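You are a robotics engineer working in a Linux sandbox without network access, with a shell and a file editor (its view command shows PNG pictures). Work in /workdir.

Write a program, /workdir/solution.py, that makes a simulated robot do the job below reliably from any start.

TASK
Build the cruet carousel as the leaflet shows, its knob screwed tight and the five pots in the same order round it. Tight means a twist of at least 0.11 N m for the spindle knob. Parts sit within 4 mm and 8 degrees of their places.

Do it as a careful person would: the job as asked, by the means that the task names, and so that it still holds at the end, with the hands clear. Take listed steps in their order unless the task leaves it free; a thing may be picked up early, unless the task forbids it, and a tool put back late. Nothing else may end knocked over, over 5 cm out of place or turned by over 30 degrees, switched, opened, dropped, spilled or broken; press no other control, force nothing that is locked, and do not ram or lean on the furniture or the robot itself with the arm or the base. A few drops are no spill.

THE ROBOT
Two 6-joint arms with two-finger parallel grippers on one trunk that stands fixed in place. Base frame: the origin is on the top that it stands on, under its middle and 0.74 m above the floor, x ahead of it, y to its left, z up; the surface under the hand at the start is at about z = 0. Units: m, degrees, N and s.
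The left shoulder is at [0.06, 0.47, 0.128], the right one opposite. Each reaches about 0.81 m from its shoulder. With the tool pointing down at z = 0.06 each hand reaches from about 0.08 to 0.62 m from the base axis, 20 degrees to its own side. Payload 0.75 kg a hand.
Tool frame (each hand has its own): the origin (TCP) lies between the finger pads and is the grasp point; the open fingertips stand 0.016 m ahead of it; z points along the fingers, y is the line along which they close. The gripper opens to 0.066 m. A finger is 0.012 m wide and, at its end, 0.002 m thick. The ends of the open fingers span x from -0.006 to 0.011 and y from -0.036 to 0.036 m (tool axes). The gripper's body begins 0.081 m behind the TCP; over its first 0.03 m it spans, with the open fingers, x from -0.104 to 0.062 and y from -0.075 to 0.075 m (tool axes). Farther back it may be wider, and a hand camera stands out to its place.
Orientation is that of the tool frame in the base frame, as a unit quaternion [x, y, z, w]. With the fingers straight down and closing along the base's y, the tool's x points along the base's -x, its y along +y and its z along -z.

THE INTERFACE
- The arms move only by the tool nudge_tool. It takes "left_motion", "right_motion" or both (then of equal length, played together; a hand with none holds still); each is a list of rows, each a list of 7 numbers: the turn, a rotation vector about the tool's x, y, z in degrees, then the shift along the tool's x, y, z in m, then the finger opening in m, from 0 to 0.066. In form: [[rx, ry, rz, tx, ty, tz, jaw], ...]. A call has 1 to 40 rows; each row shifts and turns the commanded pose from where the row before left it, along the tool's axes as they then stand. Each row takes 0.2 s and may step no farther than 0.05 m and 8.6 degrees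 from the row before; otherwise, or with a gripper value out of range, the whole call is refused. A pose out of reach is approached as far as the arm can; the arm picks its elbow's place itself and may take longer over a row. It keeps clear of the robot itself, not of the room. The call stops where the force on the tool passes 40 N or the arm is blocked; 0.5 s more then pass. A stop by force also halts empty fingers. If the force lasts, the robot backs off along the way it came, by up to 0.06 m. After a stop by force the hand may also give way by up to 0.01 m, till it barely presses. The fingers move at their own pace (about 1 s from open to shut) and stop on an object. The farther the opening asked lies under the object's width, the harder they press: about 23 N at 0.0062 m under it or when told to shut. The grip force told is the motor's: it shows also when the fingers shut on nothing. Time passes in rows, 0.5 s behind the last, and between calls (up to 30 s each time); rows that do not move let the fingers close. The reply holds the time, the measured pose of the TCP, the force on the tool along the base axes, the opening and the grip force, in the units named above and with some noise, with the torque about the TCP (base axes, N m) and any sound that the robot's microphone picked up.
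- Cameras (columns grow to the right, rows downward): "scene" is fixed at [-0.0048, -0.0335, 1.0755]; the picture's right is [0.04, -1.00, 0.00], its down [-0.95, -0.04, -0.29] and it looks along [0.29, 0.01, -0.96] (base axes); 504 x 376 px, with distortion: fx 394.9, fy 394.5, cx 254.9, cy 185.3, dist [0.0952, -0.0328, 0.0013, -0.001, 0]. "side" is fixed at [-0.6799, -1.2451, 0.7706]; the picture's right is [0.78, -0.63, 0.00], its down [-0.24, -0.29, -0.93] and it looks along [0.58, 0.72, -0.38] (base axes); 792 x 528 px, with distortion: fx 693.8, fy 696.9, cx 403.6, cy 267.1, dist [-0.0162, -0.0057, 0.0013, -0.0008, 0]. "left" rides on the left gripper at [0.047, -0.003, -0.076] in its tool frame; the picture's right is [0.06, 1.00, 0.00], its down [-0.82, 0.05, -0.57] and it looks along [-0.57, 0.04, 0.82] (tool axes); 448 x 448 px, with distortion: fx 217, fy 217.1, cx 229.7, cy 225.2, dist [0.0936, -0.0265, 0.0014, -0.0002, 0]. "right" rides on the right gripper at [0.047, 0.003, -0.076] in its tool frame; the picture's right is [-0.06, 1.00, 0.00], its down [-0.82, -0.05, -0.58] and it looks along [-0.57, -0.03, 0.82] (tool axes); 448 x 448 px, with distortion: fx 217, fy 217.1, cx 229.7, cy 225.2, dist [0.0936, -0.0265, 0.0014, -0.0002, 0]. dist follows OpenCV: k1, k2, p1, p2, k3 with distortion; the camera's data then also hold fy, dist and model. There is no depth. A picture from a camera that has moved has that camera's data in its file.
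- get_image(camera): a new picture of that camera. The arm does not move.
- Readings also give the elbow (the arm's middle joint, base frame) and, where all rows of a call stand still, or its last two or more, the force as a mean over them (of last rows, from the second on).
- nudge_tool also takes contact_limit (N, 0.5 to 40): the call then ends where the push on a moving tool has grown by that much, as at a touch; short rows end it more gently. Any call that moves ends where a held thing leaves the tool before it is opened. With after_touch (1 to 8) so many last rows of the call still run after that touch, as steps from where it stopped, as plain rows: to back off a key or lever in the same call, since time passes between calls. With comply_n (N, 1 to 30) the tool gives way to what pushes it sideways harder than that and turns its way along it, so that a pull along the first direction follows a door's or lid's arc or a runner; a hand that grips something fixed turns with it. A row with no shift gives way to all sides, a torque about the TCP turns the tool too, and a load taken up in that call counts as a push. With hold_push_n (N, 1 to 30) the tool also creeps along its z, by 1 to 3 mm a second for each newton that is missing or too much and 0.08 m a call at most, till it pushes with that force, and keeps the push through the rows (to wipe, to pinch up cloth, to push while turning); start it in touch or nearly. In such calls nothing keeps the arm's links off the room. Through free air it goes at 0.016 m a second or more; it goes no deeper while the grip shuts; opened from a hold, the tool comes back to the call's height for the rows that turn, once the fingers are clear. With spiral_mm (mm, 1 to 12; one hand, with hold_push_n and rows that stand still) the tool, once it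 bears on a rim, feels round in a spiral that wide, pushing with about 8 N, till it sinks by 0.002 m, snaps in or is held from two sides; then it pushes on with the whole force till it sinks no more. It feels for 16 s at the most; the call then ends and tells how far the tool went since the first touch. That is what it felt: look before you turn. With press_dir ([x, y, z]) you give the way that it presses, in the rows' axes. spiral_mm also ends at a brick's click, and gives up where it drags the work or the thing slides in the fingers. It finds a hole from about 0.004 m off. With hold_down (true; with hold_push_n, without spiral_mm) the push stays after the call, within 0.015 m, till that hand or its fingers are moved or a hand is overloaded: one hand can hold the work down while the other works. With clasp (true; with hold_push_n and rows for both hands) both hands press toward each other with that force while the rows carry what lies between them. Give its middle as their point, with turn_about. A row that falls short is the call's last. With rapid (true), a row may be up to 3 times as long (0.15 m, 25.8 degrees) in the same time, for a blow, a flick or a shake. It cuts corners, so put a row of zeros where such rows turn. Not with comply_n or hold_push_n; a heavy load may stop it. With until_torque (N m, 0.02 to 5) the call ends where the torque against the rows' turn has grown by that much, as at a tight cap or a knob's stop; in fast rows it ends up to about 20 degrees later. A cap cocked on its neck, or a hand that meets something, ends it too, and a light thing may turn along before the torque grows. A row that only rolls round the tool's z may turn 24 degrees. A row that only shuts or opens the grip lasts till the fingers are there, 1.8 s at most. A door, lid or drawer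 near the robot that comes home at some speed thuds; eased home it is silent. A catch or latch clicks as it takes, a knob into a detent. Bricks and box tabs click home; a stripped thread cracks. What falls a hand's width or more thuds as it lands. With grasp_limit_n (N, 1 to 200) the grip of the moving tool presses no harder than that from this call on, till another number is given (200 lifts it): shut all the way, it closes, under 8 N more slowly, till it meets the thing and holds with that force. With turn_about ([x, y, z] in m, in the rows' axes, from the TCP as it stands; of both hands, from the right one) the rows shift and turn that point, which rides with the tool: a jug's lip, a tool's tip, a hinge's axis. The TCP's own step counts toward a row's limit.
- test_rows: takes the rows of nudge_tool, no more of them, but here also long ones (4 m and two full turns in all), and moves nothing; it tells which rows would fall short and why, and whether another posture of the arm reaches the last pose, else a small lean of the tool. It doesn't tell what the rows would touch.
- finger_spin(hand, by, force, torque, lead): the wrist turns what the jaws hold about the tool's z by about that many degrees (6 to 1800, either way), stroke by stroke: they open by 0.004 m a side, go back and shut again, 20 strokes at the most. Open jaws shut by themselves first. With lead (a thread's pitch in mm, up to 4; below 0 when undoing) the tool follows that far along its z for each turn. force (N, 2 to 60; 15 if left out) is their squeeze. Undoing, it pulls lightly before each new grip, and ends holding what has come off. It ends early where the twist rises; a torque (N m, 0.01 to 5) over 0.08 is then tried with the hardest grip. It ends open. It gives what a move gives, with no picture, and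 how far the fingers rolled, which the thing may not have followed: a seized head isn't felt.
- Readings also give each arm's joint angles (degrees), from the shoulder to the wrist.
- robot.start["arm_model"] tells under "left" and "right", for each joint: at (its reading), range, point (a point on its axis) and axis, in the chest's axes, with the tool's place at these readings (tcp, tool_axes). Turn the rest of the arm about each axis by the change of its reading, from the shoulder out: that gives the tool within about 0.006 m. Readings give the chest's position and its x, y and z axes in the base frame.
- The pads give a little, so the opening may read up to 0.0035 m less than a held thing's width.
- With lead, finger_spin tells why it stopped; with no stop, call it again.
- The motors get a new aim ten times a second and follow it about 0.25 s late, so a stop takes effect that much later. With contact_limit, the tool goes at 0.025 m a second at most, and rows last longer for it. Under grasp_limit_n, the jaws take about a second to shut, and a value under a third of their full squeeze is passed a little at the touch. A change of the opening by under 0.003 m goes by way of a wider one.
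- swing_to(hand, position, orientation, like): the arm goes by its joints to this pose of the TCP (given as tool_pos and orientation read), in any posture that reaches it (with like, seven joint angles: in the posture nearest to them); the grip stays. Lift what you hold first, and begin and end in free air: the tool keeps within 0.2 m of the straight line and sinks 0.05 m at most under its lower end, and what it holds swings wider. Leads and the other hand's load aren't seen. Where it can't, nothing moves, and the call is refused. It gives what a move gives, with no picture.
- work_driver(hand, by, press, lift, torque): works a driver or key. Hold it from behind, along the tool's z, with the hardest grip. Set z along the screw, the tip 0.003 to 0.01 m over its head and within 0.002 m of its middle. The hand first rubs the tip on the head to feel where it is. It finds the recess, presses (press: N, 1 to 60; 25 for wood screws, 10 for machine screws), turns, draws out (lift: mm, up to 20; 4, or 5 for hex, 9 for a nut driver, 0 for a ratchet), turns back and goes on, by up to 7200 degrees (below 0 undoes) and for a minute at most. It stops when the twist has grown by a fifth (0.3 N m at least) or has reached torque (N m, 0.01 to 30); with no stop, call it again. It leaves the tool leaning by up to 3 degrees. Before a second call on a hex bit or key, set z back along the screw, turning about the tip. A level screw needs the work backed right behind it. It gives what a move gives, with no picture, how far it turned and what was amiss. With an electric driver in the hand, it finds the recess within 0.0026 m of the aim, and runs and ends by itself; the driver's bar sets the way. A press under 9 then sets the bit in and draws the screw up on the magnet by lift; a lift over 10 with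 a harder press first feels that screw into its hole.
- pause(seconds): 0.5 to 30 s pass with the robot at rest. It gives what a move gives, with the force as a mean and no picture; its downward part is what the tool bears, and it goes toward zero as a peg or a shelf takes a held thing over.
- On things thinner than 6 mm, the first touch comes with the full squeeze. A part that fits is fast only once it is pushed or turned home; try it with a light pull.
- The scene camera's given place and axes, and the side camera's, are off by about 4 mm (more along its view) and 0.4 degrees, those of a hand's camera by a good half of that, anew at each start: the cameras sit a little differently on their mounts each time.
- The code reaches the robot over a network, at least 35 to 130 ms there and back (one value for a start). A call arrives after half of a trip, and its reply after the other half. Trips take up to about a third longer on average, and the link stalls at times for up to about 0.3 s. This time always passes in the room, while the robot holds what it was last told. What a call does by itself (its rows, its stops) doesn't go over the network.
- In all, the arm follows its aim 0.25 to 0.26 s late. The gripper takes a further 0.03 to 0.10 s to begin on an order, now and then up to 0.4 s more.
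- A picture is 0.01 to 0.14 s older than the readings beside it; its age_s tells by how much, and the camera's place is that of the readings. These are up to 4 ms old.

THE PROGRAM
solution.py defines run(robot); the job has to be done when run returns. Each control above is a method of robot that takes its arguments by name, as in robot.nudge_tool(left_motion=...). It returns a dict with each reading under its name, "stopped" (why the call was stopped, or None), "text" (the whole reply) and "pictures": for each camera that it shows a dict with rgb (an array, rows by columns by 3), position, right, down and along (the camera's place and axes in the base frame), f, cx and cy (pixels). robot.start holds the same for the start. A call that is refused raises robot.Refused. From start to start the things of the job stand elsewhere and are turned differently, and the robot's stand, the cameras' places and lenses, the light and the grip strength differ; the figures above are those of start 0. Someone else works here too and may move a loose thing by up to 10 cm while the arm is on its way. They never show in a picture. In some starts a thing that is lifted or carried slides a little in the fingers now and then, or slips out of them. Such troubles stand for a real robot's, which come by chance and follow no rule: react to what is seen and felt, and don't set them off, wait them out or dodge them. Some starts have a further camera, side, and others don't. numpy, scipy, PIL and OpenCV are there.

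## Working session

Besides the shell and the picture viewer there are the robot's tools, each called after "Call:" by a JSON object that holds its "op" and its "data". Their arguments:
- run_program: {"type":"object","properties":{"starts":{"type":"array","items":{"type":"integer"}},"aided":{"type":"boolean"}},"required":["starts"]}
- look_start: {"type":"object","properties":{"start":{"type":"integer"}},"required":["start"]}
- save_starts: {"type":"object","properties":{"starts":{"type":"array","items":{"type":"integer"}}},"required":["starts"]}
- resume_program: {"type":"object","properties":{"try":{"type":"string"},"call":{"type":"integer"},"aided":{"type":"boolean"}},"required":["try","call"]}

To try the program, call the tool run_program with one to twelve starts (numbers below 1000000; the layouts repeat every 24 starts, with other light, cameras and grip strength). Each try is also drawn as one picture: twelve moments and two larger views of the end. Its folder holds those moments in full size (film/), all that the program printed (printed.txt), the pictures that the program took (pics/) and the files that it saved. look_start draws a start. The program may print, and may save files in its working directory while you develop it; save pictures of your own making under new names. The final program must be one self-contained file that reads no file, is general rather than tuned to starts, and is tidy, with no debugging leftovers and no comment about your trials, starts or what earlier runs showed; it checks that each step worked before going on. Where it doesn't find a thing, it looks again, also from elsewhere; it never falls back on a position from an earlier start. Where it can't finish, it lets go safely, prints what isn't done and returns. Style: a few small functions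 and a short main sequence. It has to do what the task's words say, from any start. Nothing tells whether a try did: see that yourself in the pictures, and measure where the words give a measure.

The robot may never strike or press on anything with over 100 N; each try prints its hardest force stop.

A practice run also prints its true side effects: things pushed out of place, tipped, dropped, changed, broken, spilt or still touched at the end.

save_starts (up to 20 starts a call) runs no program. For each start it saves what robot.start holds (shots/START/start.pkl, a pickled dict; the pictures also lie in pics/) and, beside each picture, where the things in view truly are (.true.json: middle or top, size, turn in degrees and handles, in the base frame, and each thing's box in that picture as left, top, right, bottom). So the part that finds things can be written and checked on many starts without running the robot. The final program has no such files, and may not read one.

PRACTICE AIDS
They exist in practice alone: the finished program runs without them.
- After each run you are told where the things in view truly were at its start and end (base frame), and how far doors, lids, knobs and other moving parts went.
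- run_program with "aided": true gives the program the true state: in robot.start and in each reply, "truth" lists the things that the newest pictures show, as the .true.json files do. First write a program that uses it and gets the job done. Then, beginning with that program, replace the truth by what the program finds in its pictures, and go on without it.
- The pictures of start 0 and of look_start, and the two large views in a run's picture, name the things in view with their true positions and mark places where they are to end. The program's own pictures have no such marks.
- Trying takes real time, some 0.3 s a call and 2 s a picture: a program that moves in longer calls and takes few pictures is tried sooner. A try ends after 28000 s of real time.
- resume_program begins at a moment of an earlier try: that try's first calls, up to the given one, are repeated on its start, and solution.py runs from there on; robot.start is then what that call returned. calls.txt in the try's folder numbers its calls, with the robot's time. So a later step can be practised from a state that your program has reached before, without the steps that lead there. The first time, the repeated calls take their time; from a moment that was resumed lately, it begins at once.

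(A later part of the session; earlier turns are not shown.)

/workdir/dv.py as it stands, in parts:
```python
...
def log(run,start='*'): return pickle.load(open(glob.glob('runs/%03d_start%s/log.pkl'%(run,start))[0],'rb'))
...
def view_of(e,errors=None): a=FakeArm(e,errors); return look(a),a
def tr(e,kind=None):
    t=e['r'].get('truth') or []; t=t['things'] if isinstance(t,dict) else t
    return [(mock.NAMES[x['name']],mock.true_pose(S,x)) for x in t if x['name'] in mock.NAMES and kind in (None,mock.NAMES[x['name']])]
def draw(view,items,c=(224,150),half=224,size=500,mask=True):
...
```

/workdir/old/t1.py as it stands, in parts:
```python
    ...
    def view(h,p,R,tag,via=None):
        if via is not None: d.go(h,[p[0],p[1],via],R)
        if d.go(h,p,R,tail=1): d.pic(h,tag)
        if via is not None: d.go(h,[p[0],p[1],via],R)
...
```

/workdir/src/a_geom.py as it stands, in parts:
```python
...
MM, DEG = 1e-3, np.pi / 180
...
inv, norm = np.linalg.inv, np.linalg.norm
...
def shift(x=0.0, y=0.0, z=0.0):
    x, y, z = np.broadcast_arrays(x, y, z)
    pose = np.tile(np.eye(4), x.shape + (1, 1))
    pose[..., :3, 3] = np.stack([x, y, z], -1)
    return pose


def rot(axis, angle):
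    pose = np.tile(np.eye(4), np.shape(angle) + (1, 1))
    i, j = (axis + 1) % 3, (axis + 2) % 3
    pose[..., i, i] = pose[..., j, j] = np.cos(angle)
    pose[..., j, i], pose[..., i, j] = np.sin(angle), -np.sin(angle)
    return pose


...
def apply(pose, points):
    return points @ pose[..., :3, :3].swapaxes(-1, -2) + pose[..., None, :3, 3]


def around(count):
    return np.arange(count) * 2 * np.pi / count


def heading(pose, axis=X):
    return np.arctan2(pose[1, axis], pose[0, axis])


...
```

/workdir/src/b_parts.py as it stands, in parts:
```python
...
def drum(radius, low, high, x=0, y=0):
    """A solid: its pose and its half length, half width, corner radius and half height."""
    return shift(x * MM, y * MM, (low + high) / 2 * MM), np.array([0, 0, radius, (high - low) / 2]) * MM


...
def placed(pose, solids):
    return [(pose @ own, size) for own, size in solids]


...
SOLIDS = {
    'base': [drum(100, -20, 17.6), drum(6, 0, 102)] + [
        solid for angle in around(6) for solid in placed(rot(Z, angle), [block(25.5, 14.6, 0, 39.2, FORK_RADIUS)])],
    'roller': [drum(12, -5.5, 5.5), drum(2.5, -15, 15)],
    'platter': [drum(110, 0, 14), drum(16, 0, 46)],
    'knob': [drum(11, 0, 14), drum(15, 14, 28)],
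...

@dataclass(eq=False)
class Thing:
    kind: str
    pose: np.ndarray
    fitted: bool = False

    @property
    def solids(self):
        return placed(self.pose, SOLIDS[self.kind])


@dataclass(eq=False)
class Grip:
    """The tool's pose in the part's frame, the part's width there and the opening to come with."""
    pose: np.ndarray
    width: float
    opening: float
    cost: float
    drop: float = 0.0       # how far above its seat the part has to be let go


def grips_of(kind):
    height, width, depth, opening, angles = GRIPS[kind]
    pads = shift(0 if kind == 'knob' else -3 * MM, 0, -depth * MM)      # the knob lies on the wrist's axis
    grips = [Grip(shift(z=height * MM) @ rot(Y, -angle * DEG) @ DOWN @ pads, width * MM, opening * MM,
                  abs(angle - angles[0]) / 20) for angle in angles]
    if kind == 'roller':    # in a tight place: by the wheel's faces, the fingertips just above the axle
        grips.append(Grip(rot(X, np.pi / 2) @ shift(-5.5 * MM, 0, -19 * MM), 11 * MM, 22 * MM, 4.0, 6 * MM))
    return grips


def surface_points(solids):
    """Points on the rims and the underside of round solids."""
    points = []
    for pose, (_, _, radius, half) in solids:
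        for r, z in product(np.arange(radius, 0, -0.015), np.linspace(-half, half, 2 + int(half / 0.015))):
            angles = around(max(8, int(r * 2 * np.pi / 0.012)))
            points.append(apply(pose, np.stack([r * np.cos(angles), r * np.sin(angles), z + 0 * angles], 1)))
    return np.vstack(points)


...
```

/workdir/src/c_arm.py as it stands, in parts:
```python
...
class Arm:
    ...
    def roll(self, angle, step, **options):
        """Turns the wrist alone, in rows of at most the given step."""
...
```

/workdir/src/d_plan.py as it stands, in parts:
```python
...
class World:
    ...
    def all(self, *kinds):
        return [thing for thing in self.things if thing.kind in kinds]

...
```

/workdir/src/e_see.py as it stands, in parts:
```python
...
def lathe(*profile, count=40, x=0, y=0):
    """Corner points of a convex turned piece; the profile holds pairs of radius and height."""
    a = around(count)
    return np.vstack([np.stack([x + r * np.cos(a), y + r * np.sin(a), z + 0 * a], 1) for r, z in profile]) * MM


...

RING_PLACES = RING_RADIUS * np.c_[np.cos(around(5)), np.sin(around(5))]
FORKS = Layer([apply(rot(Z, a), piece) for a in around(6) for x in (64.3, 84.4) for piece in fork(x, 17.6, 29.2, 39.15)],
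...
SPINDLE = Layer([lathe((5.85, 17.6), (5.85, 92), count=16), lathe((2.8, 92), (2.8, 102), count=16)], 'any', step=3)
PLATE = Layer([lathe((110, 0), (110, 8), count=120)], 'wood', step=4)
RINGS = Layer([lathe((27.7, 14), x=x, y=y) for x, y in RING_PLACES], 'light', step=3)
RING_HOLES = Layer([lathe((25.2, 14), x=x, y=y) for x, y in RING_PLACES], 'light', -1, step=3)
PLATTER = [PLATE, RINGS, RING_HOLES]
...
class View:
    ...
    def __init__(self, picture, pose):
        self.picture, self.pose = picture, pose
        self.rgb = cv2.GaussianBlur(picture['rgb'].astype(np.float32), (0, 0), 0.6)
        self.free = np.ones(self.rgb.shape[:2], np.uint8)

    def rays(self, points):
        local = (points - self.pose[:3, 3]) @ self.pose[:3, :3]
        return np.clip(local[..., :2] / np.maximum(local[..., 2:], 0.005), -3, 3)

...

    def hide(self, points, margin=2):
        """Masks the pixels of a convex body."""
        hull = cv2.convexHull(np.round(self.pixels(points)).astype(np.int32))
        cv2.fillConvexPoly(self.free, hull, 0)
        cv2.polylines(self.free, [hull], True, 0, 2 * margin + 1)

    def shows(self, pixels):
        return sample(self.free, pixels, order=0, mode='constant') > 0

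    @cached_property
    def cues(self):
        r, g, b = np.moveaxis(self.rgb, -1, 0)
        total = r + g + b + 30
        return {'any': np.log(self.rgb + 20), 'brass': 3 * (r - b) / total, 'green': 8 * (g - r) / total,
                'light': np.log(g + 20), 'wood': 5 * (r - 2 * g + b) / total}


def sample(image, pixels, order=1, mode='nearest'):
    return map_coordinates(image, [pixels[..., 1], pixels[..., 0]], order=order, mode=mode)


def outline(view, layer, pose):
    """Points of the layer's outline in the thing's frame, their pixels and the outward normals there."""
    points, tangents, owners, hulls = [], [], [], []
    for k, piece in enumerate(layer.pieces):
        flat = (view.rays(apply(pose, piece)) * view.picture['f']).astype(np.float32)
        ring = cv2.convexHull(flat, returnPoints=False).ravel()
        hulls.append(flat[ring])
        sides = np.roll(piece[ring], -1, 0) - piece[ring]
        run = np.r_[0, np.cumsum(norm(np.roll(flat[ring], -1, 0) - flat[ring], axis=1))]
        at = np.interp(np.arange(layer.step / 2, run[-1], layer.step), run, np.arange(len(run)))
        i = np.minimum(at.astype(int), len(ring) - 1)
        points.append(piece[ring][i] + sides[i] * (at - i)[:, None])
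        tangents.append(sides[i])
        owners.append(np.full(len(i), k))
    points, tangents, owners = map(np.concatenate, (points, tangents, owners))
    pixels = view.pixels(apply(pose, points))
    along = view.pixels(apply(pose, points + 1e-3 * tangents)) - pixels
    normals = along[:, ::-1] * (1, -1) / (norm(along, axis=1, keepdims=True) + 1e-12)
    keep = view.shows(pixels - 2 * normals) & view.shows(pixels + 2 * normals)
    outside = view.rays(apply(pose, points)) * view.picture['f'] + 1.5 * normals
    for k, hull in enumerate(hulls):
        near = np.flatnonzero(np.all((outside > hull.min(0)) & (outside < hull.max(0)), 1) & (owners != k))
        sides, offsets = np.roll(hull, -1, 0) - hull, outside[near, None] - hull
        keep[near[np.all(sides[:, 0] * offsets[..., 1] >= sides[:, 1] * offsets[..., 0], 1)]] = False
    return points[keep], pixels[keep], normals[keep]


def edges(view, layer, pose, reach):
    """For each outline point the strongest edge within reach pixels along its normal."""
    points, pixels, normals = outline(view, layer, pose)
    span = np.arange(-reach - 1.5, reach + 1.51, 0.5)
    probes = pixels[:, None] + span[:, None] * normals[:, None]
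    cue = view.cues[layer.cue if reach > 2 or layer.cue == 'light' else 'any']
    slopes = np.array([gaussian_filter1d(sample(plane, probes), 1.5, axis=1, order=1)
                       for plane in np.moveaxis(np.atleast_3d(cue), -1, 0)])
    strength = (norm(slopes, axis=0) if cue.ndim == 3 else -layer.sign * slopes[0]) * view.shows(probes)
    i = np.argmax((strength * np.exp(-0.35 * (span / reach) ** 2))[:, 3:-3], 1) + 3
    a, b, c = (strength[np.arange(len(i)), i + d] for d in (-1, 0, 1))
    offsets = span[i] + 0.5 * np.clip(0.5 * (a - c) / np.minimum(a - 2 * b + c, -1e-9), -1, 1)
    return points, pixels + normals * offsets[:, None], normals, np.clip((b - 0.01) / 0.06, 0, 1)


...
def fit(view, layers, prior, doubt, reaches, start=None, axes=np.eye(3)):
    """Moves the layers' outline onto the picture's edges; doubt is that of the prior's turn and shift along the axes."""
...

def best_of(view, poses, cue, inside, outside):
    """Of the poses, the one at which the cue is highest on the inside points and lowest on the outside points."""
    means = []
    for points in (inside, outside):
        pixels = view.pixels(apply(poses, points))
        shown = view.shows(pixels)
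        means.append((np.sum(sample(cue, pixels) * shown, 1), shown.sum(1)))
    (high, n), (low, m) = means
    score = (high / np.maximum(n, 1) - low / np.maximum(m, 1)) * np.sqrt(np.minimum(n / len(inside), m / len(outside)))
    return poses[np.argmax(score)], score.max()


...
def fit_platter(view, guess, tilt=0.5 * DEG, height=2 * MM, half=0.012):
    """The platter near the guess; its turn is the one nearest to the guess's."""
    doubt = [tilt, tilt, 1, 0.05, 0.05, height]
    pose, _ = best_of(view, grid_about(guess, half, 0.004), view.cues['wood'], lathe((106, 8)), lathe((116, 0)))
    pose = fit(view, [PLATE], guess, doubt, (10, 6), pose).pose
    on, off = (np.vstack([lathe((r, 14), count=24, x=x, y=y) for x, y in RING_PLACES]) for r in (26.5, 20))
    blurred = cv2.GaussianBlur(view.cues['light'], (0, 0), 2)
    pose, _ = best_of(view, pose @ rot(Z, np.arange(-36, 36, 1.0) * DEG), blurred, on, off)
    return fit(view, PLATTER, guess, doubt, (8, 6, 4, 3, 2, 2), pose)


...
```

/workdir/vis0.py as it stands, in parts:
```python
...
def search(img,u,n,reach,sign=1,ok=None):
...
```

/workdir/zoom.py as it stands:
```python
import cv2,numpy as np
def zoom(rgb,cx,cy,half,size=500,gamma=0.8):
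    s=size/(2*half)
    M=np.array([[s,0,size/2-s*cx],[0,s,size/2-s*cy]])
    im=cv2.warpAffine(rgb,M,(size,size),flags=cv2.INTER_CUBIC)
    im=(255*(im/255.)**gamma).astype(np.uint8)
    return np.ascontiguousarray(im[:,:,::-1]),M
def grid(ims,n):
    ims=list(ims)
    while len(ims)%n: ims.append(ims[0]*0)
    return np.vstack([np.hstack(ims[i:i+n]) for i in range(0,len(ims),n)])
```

View /workdir/v/c.png

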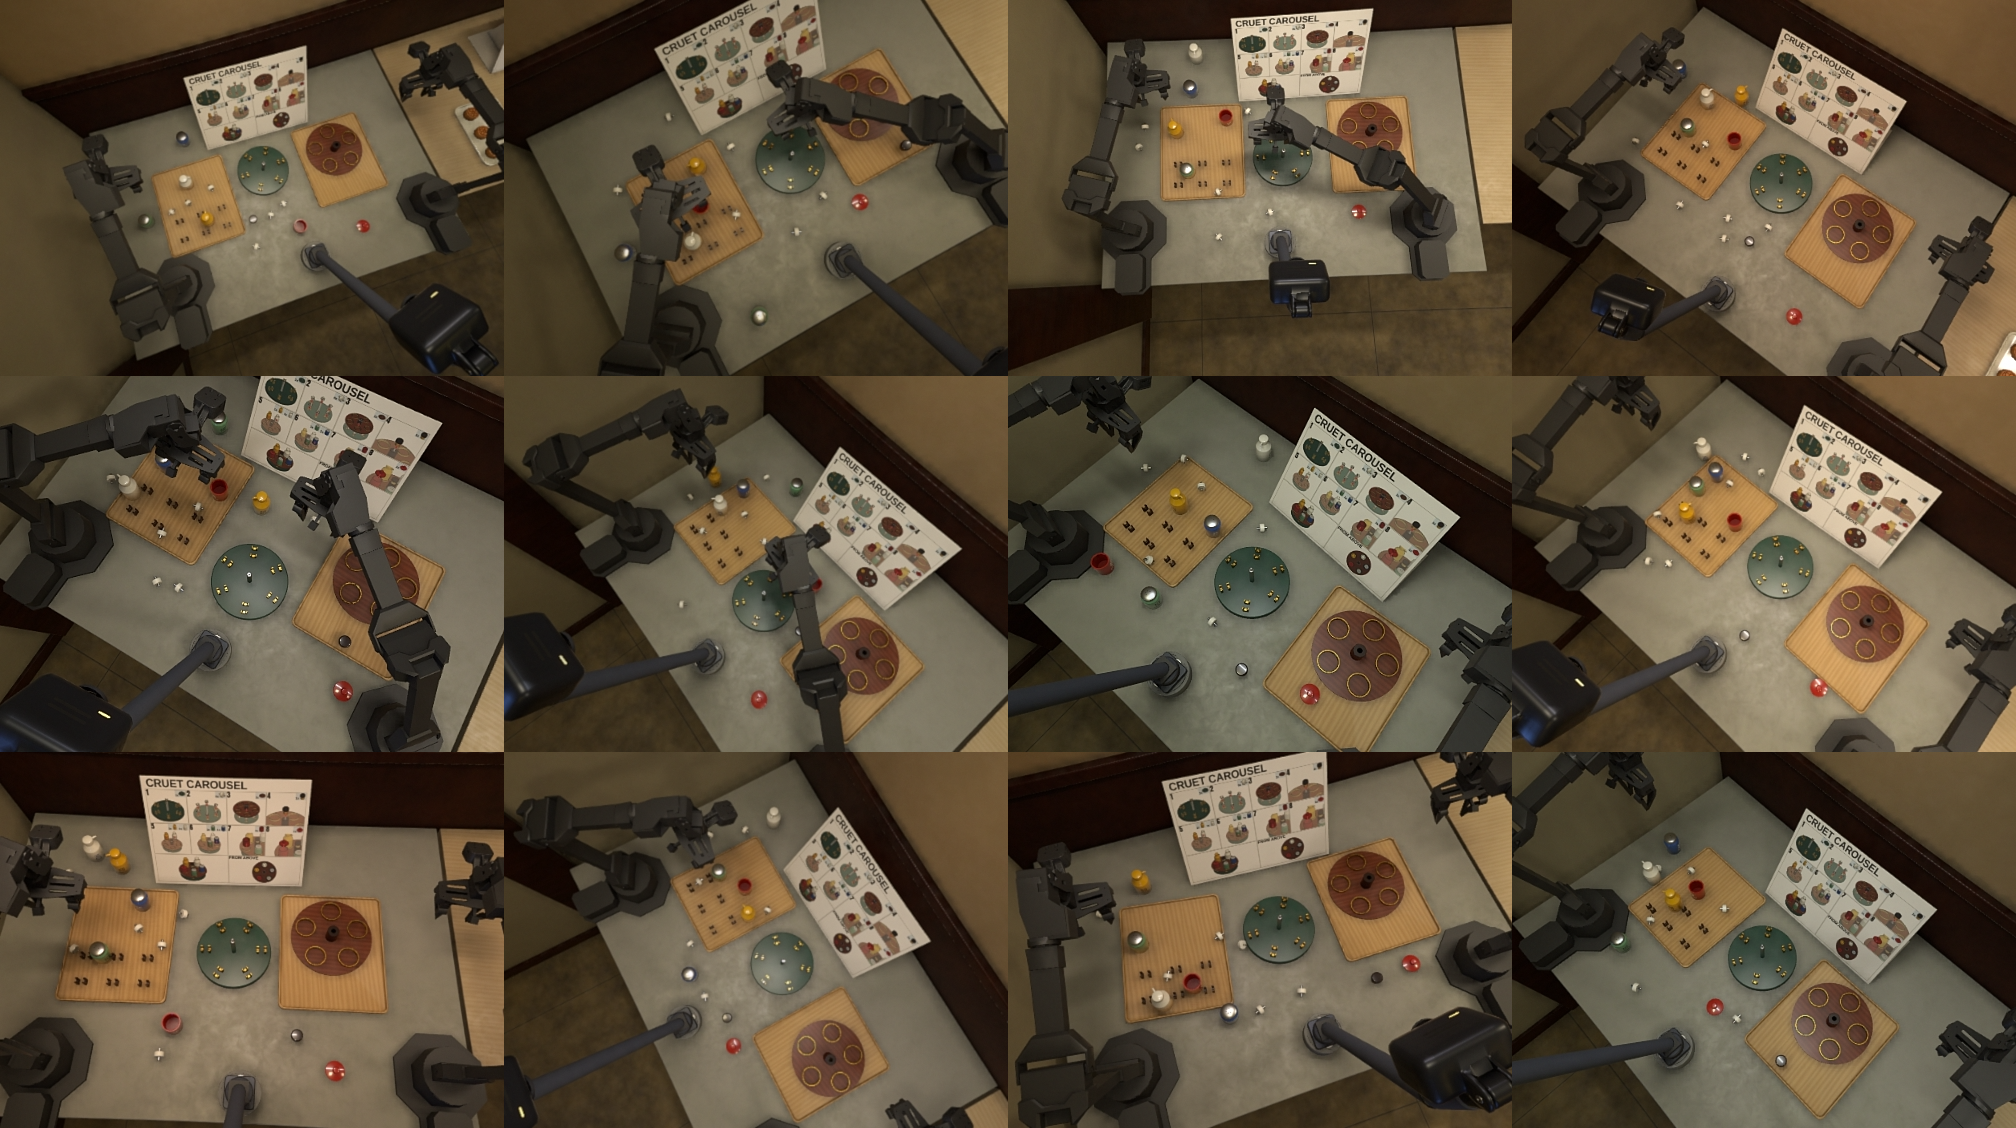

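```bash
cd /workdir && cp -r src old/src_$(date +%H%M) && python - <<'E'
import re
s=open('src/e_see.py').read()
old=s[s.index("@dataclass(eq=False)\nclass Layer:"):s.index("RING_PLACES =")]
new='''@dataclass(eq=False)
class Layer:
    """Convex pieces whose joint outline shows as a fall (sign 1) or a rise (sign -1) of a cue toward the outside."""
    pieces: list
    cue: str
    sign: int = 1
    step: float = 2.5

    def contour(self, view, pose):
        """Points on the outline and its tangents there, in the thing's frame."""
        points, tangents, owners, hulls = [], [], [], []
        for k, piece in enumerate(self.pieces):
            flat = (view.rays(apply(pose, piece)) * view.picture['f']).astype(np.float32)
            ring = cv2.convexHull(flat, returnPoints=False).ravel()
            hulls.append(flat[ring])
            sides = np.roll(piece[ring], -1, 0) - piece[ring]
            run = np.r_[0, np.cumsum(norm(np.roll(flat[ring], -1, 0) - flat[ring], axis=1))]
            at = np.interp(np.arange(self.step / 2, run[-1], self.step), run, np.arange(len(run)))
            i = np.minimum(at.astype(int), len(ring) - 1)
            points.append(piece[ring][i] + sides[i] * (at - i)[:, None])
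            tangents.append(sides[i])
            owners.append(np.full(len(i), k))
        points, tangents, owners = map(np.concatenate, (points, tangents, owners))
        outside = view.rays(apply(pose, points)) * view.picture['f'] + 1.5 * view.normals(pose, points, tangents)
        keep = np.ones(len(points), bool)
        for k, hull in enumerate(hulls):
            near = np.flatnonzero(np.all((outside > hull.min(0)) & (outside < hull.max(0)), 1) & (owners != k))
            sides, offsets = np.roll(hull, -1, 0) - hull, outside[near, None] - hull
            keep[near[np.all(sides[:, 0] * offsets[..., 1] >= sides[:, 1] * offsets[..., 0], 1)]] = False
        return points[keep], tangents[keep]


class Turned:
    """A turned part, given by the corners (radius, height, whether it shows as a rim) of its profile from the foot up."""
    cue, sign = 'any', 1

    def __init__(self, *corners):
        corners = np.array(corners, float)
        self.profile, self.rims = corners[:, :2] * MM, corners[corners[:, 2] > 0, :2] * MM
        closed = np.vstack([(-9, corners[0, 1]), corners[:, :2], (-9, corners[-1, 1])])
        section = cv2.fillPoly(np.zeros((560, 160), np.uint8), [np.round((closed + (0, 20)) * 4).astype(np.int32)], 1)
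        self.section = cv2.erode(section, np.ones((5, 5)))

    def contour(self, view, pose):
        """Points on the visible rims and flanks and their tangents, in the part's frame."""
        eye = (inv(pose) @ view.pose)[:3, 3]
        step = 2 * norm(eye) / view.picture['f']
        lines = [np.array([r + 0 * a, a, z + 0 * a, 0 * a, 1 + 0 * a, 0 * a])
                 for r, z in self.rims for a in [around(max(6, int(2 * np.pi * r / step)))]]
        for (r, z), (dr, dz) in zip(self.profile, np.diff(self.profile, axis=0)):
            offset, span = r * dz + dr * (eye[Z] - z), dz * norm(eye[:2])
            if dz > 0 and abs(offset) < span:
                count = int(np.hypot(dr, dz) * norm(eye[:2]) / norm(eye) / step)
                t = (np.arange(count) + 0.5) / max(count, 1)
                for a in np.arctan2(eye[Y], eye[X]) + np.arccos(offset / span) * np.array([-1, 1]):
                    lines.append(np.array([r + t * dr, a + 0 * t, z + t * dz, dr + 0 * t, 0 * t, dz + 0 * t]))
        r, a, z, dr, da, dz = np.hstack(lines)
        points = np.stack([r * np.cos(a), r * np.sin(a), z], 1)
        tangents = np.stack([dr * np.cos(a) - r * da * np.sin(a), dr * np.sin(a) + r * da * np.cos(a), dz], 1)
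        toward = (eye - points) / norm(eye - points, axis=1, keepdims=True)
        x, y, z = np.moveaxis(points + np.geomspace(1, 90, 24)[:, None, None] * MM * toward, -1, 0) / MM
        hidden = sample(self.section, np.stack([np.hypot(x, y), z + 20], -1) * 4, order=0).any(0)
        return points[~hidden], tangents[~hidden]


CRUET_SHAPE = Turned((23, 0, 0), (23, 50, 1), (12, 68, 0), (12, 76, 0), (13.9, 76, 0), (13.9, 85, 1), (0, 86, 0))
SHAKER_SHAPE = Turned((23, 0, 0), (23, 51, 1), (19.7, 55, 1), (19.7, 61, 1), (12, 63.5, 0), (0, 64, 0))
SHAPES = {
    'vinegar': CRUET_SHAPE, 'soy': CRUET_SHAPE, 'salt': SHAKER_SHAPE, 'pepper': SHAKER_SHAPE,
    'chilli': Turned((23, 0, 0), (23, 46, 1), (20, 46, 1), (20, 4, 0)),
    'lid': Turned((19, 0, 0), (19, 5, 0), (23.5, 5, 1), (23.5, 8, 1), (5, 13, 0), (5, 18, 0), (7.5, 20, 0), (7.5, 27, 1)),
    'knob': Turned((10.7, 0, 1), (10.7, 14, 0), (15, 14, 1), (15, 27.5, 1)),
    'roller': Turned((2.4, -15, 1), (2.4, -5.2, 0), (11.9, -5.2, 1), (11.9, 5.2, 1), (2.4, 5.2, 0), (2.4, 15, 1)),
}
'''
s=s.replace(old,new)
old=s[s.index("def outline(view"):s.index("def edges(view")]
new='''def outline(view, layer, pose):
    """The visible points of the layer's outline in the thing's frame, their pixels and the normals there."""
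    points, tangents = layer.contour(view, pose)
    pixels, normals = view.pixels(apply(pose, points)), view.normals(pose, points, tangents)
    keep = view.shows(pixels - 2 * normals) & view.shows(pixels + 2 * normals)
    return points[keep], pixels[keep], normals[keep]


'''
s=s.replace(old,new)
s=s.replace('''    def hide(self, points, margin=2):''','''    def normals(self, pose, points, tangents):
        along = self.pixels(apply(pose, points + 1e-3 * tangents)) - self.pixels(apply(pose, points))
        return along[:, ::-1] * (1, -1) / (norm(along, axis=1, keepdims=True) + 1e-12)

    def hide(self, points, margin=2):''')
s=s.replace('''

def sample(image''','''
    @cached_property
    def grain(self):
        """For each pixel the doubled direction of its edge as a complex number, up to 1 in size for a clear edge."""
        smooth = cv2.GaussianBlur(self.cues['any'], (0, 0), 0.6)
        slope = np.gradient(smooth, axis=1) + 1j * np.gradient(smooth, axis=0)
        return np.sum(slope ** 2, -1) / (np.sum(np.abs(slope) ** 2, -1) + GRAIN ** 2) * self.free


GRAIN = 0.035


def sample(image''')
s=s.replace('''def best_of(view''','''def search(view, shape, poses, reach, axes=np.eye(3)[:2]):
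    """Shifts each pose along the two axes by up to reach. Gives the one whose outline runs best with the picture's edges."""
    stride = 1.5 * norm((poses[0] - view.pose)[:3, 3]) / view.picture['f']
    span = np.arange(-int(reach / stride), int(reach / stride) + 1) * stride
    shifts = np.array([pair for pair in product(span, span) if np.hypot(*pair) <= reach])
    best = -1, poses[0]
    for pose in poses:
        points, tangents = shape.contour(view, pose)
        pixels = view.pixels(apply(pose, points) + np.vstack([np.zeros(3), axes * MM])[:, None])
        pixels = pixels[0] + np.tensordot(shifts / MM, pixels[1:] - pixels[0], 1)
        u, v = np.moveaxis(np.clip(pixels + 0.5, 0, np.subtract(view.free.shape[::-1], 1)).astype(int), -1, 0)
        agreement = (view.grain[v, u] @ (view.normals(pose, points, tangents) @ (1, -1j)) ** 2).real
        score = agreement / np.maximum(view.free[v, u].sum(1), 0.6 * len(points))
        best = max(best, (score.max(), shift(*shifts[np.argmax(score)] @ axes) @ pose), key=lambda pair: pair[0])
    return best


def best_of(view''')
s=s.replace("lathe((110, 0), (110, 8), count=120)","lathe((110, 0), (110, 6), count=120)").replace("(27.7, 14)","(27.7, 12)").replace("(25.2, 14)","(25.2, 12)").replace("lathe((106, 8))","lathe((106, 6))").replace("lathe((r, 14), count=24","lathe((r, 12), count=24")
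s=s.replace("self.free = np.ones(self.rgb.shape[:2], np.uint8)","self.free = np.pad(np.ones(np.subtract(self.rgb.shape[:2], 2), np.uint8), 1)")
open('src/e_see.py','w').write(s)
s=open('src/b_parts.py').read().replace("drum(110, 0, 14)","drum(110, 0, 12)"); open('src/b_parts.py','w').write(s)
E
cat > t9.py <<'E'
from dv import *
def samples(kinds,runs=((17,22),(17,15),(17,38),(17,27),(12,0),(16,0),(10,0))):
    for run,st in runs:
        for e in log(run,st):
            if e['name']!='get_image' or e['kw']['camera']=='scene' or 'arms' not in e: continue
            v,a=view_of(e)
            if not a.errors.any(): continue
            for k,p in tr(e):
                if k in kinds:
                    mid=placed(p,SOLIDS[k])[0][0][:3,3]
                    yield run,st,e,v,a,k,p,norm(mid-v.pose[:3,3]),mid
if __name__=='__main__':
  ims=[]
  for run,st,e,v,a,k,p,r,mid in samples(sys.argv[1].split(','),((17,22),(17,15),(17,38),(17,27))):
    if e.get('tag')!=k or r>0.23 or norm(v.pixels(mid)-(229,130))>40: continue
    t=time.time()
    poses=shift(*p[:3,3])@rot(Z,around(36)/2*1)@rot(Y,np.pi/2) if k=='roller' else p[None]
    sc,q=search(v,SHAPES[k],poses[::2] if k=='roller' else poses,0.015)
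    t1=time.time()
    f=fit(v,[SHAPES[k]],q,[1*DEG,1*DEG,1,0.02,0.02,0.5*MM],(3,2,1.5))
    sc2,_=search(v,SHAPES[k],f.pose[None],0)
    print(st,k,'%.2f %.2f %.2f'%(sc,sc2,f.support),f.count,(f.pose-p)[:3,3]/MM,round((heading(f.pose,Z)-heading(p,Z)+np.pi/2)%np.pi/DEG-90,1) if k=='roller' else '','%.3f %.3f'%(t1-t,time.time()-t1))
    u=v.pixels(mid)
    ims.append(draw(v,[([SHAPES[k]],f.pose,(255,0,255))],u,30 if k=='roller' else 55,240))
  cv2.imwrite('v/c.png',grid(ims,8 if len(ims)>16 else 4))
E
python t9.py roller,soy,vinegar,salt,pepper,chilli,lid,knob | sort -k2,2 | awk '{$1=$1};1'
```

```text
15 chilli 0.86 0.89 0.92 146 [ 1.3 -1.17 -0. ] 0.034 0.019
22 chilli 0.89 0.90 0.89 149 [ 2.33 -4.1 0. ] 0.033 0.037
27 chilli 0.85 0.84 0.90 137 [-1.18 0.01 0.01] 0.031 0.021
38 chilli 0.75 0.72 0.22 148 [ 2.04 3.55 -0. ] 0.030 0.025
15 knob 0.97 0.97 0.82 71 [ 1.42 -2.24 -0. ] 0.047 0.029
22 knob 0.84 0.78 0.70 80 [-4.8 -0.68 -0.01] 0.045 0.031
27 knob 0.84 0.86 0.16 80 [-1.45 2.35 -0.01] 0.041 0.019
38 knob 0.91 0.97 0.73 74 [-0.12 1.16 -0.01] 0.030 0.018
15 lid 0.90 0.88 0.90 148 [ 1.95 -2.16 -0. ] 0.034 0.021
22 lid 0.83 0.82 0.77 150 [-4.23 4.6 -0.01] 0.045 0.037
27 lid 0.84 0.84 0.47 154 [-0.6 2.13 0.03] 0.032 0.023
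38 lid 0.82 0.85 0.92 153 [ 0.1 1.06 -0. ] 0.040 0.021
15 pepper 0.53 0.54 0.57 168 [2.81 1.72 0.04] 0.034 0.023
22 pepper 0.20 0.21 0.38 191 [-7.9 6.16 0.11] 0.063 0.042
27 pepper 0.71 0.58 0.83 166 [-1.11 0.74 0.01] 0.033 0.032
38 pepper 0.61 0.61 0.42 165 [ 1.26 -0.84 0.01] 0.030 0.021
15 roller 0.33 0.29 0.66 103 [-2.63 -8.82 -0.01] 9.8 0.121 0.018
15 roller 0.38 0.38 0.60 106 [-0.17 -1.97 -0.14] 5.2 0.157 0.032
15 roller 0.40 0.41 0.54 105 [1.92 4.51 0.04] 2.9 0.131 0.037
15 roller 0.44 0.45 0.67 101 [ 2.39 -0.65 -0.02] -0.6 0.100 0.018
15 roller 0.46 0.44 0.55 104 [-0.46 2.21 -0.03] 1.3 0.101 0.019
15 roller 0.51 0.55 0.73 99 [ 1.34 1.31 -0.08] -0.1 0.109 0.020
22 roller 0.44 0.46 0.45 103 [-0.25 4.74 -0.12] -1.6 0.171 0.032
22 roller 0.45 0.52 0.56 106 [ 2.53 -2.07 -0.04] -0.4 0.163 0.032
22 roller 0.46 0.42 0.58 103 [ 1.2 1.66 -0.09] -3.7 0.100 0.019
22 roller 0.49 0.49 0.50 109 [ 2.86 -2.31 -0.06] 0.8 0.161 0.034
22 roller 0.50 0.46 0.60 104 [ 0.5 -2.48 -0.1 ] 1.0 0.133 0.019
22 roller 0.53 0.49 0.61 103 [-0.28 1.5 -0.11] -6.4 0.119 0.019
27 roller 0.43 0.37 0.59 110 [-0.24 -0.32 -0.02] -0.2 0.098 0.026
27 roller 0.43 0.46 0.64 100 [-0.95 0.86 -0.08] 3.5 0.104 0.018
27 roller 0.45 0.45 0.63 108 [-0.11 -0.27 0.01] -0.9 0.103 0.018
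27 roller 0.46 0.45 0.62 103 [-0.03 1.48 -0.08] -2.7 0.110 0.018
27 roller 0.48 0.51 0.71 109 [-0.28 0.45 -0.04] 0.1 0.110 0.021
27 roller 0.51 0.55 0.65 101 [-0.39 1.49 -0.03] 4.4 0.104 0.020
38 roller 0.26 0.21 0.38 104 [ -2.37 -15.11 -0.01] 64.1 0.100 0.020
38 roller 0.38 0.40 0.50 105 [ 0.78 -0.01 -0.09] 3.2 0.100 0.020
38 roller 0.42 0.42 0.48 106 [ 5.2 7.83 -0.14] 2.4 0.103 0.022
38 roller 0.42 0.52 0.57 112 [3.29 8.39 0.01] -1.2 0.111 0.019
38 roller 0.48 0.49 0.51 105 [-0.55 0.85 -0.07] -0.7 0.114 0.023
38 roller 0.48 0.53 0.71 106 [-0.86 -9.93 0. ] -2.9 0.105 0.018
15 salt 0.83 0.82 0.78 169 [ 2.43 1.12 -0.01] 0.047 0.036
22 salt 0.75 0.83 0.92 163 [ 2.63 -4.34 0.01] 0.033 0.022
27 salt 0.83 0.74 0.16 157 [-1.15 0.29 0. ] 0.032 0.022
38 salt 0.70 0.65 0.71 160 [6.63 7.49 0. ] 0.032 0.028
15 soy 0.47 0.46 0.72 107 [ 1.4 1.61 -0.02] 0.033 0.019
22 soy 0.61 0.73 0.30 118 [ 1.76 -0.02 -0.04] 0.056 0.033
27 soy 0.69 0.76 0.84 108 [-0.4 -0.68 -0.03] 0.031 0.021
38 soy 0.37 0.40 0.32 113 [6.26 1.51 0.01] 0.031 0.020
15 vinegar 0.58 0.61 0.77 106 [ 2.02 1.43 -0.01] 0.038 0.020
22 vinegar 0.60 0.64 0.05 110 [-0.14 -1.71 -0.01] 0.048 0.035
27 vinegar 0.75 0.70 0.87 106 [ 0.02 1.34 -0.04] 0.032 0.019
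38 vinegar 0.68 0.68 0.32 110 [-1.64 -7.08 -0.02] 0.030 0.019
```

View /workdir/v/c.png

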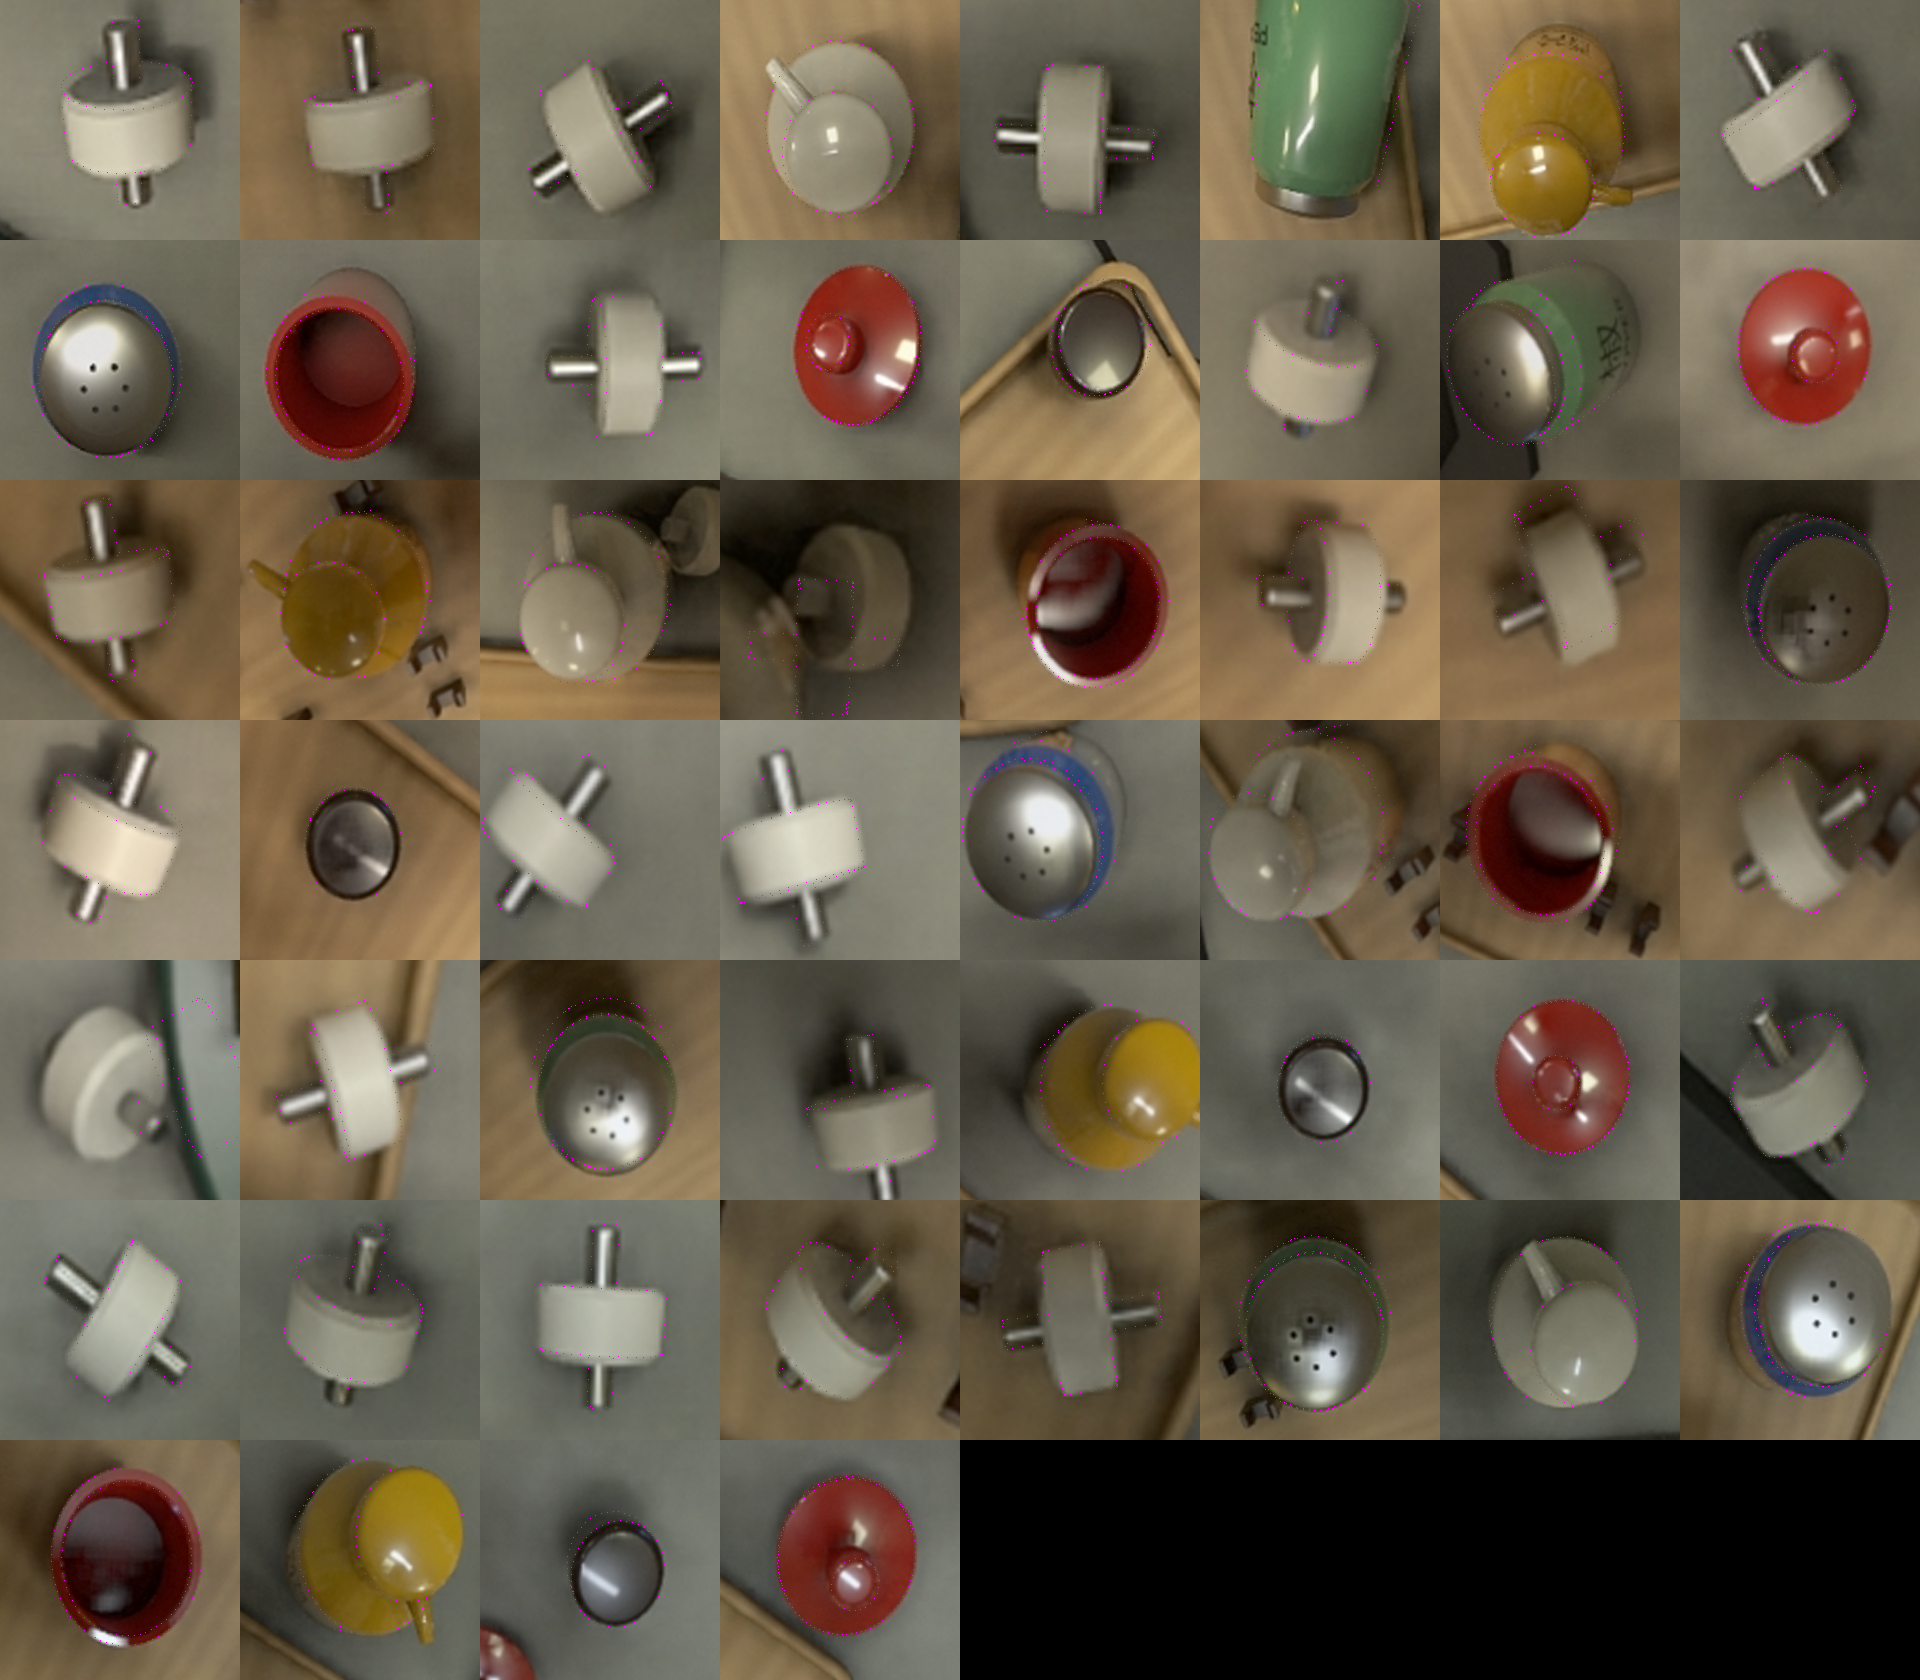

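```bash
cd /workdir && grep -E "cal|sight|MOVED" runs/017_start38/printed.txt | cut -c1-170; grep -E "cal |MOVED" runs/017_start22/printed.txt | cut -c1-170
```

```text
#7 sight right 0.8704 540 [-0.16  0.24  1.18][ 1.38  3.66 -4.67]
#7 cal 0.1664 [ 0.05 -1.07  0.84 -0.12  0.05 -0.06 -0.06  0.04  0.   -0.02 -0.  ] [0.41 0.01 0.08]
#9 sight right 0.8641 574 [ 0.23 -0.28 -0.03][-3.28  1.01 -0.18]
#9 cal 0.5606 [-0.18 -0.41 -0.27 -0.05  0.66 -0.45 -0.05 -0.02 -0.11 -0.1  -0.02] [ 2.3   1.04 -0.02]
#11 sight right 0.89 582 [ 0.23 -0.16  0.21][ 1.2  -0.05  0.26]
#11 cal 0.8826 [ 0.01 -0.3  -0.5  -0.31  0.76  1.27  0.18  0.   -0.08 -0.05  0.  ] [ 2.58  1.1  -0.58]
#13 sight right 0.8613 591 [ 0.23 -0.02 -1.48][ 0.22 -0.32  0.18]
#13 cal 0.7355 [ 0.03 -0.13 -0.7  -0.32  0.91  1.34  0.1  -0.01 -0.03 -0.11 -0.  ] [ 2.93  1.27 -0.72]
#17 sight left 0.8773 489 [4.26 0.17 0.93][ 9.82 25.23 -2.06]
#17 cal 0.6993 [-0.81 -1.66  2.6  -1.79 -4.45 -0.24 -0.09  0.13  0.02 -0.12 -0.  ] [ 1.33 -0.04  0.66]
#19 sight left 0.8342 561 [ 0.31 -0.53 -0.69][ 0.44 -2.37  2.55]
#19 cal 1.445 [-0.38 -2.15  2.96 -2.28 -4.59  0.89  1.14 -0.12 -0.13 -0.16  0.04] [ 0.7  -1.76  0.78]
#21 sight left 0.883 607 [-0.06 -0.13 -0.69][-0.43  0.02 -0.32]
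#21 cal 1.639 [-0.33 -2.07  2.74 -2.33 -4.4   0.89  1.1  -0.13 -0.11 -0.11  0.04] [ 0.46 -1.59  1.2 ]
#23 sight left 0.8477 558 [0.26 0.19 0.03][1.13 0.22 0.53]
#23 cal 1.378 [-0.36 -2.27  2.82 -2.35 -4.4   1.61  1.28 -0.26  0.01 -0.07  0.04] [ 0.61 -1.1   2.2 ]
#7 cal 0.4129 [-0.44  0.42 -0.84 -1.27  2.61  0.1   0.02 -0.04  0.02  0.06  0.  ] [-0.6  -0.04 -0.56]
#9 cal 0.5328 [-0.51  0.93 -1.62 -1.29  2.81 -0.67  0.03 -0.06 -0.04  0.14 -0.01] [ 1.17  0.27 -0.6 ]
#11 cal 0.5579 [-0.48  0.85 -1.4  -1.3   2.63 -0.35  0.01 -0.03 -0.05  0.14 -0.  ] [ 1.43  0.02 -1.12]
#13 cal 0.733 [-0.37  0.83 -1.19 -1.38  2.47 -0.34 -0.16 -0.01 -0.12  0.11  0.01] [ 1.78 -0.52 -1.33]
#17 cal 0.05198 [-1.08  0.15 -0.88  0.98 -1.15  0.6   0.01 -0.05 -0.02 -0.01  0.01] [-0.11 -0.06  0.07]
#19 cal 0.321 [-1.26 -0.29 -0.2   1.36 -1.09 -0.13  0.39 -0.11  0.05 -0.34  0.01] [-2.97 -0.24  0.22]
#21 cal 0.3755 [-1.15 -0.4  -0.01  1.21 -1.23  0.26  0.4  -0.1   0.12 -0.33  0.01] [-3.08  0.01  0.18]
#23 cal 0.7078 [-1.02 -0.48  0.24  1.04 -1.5   0.66  0.4  -0.03  0.14 -0.23  0.02] [-3.77 -0.24 -0.4 ]
```

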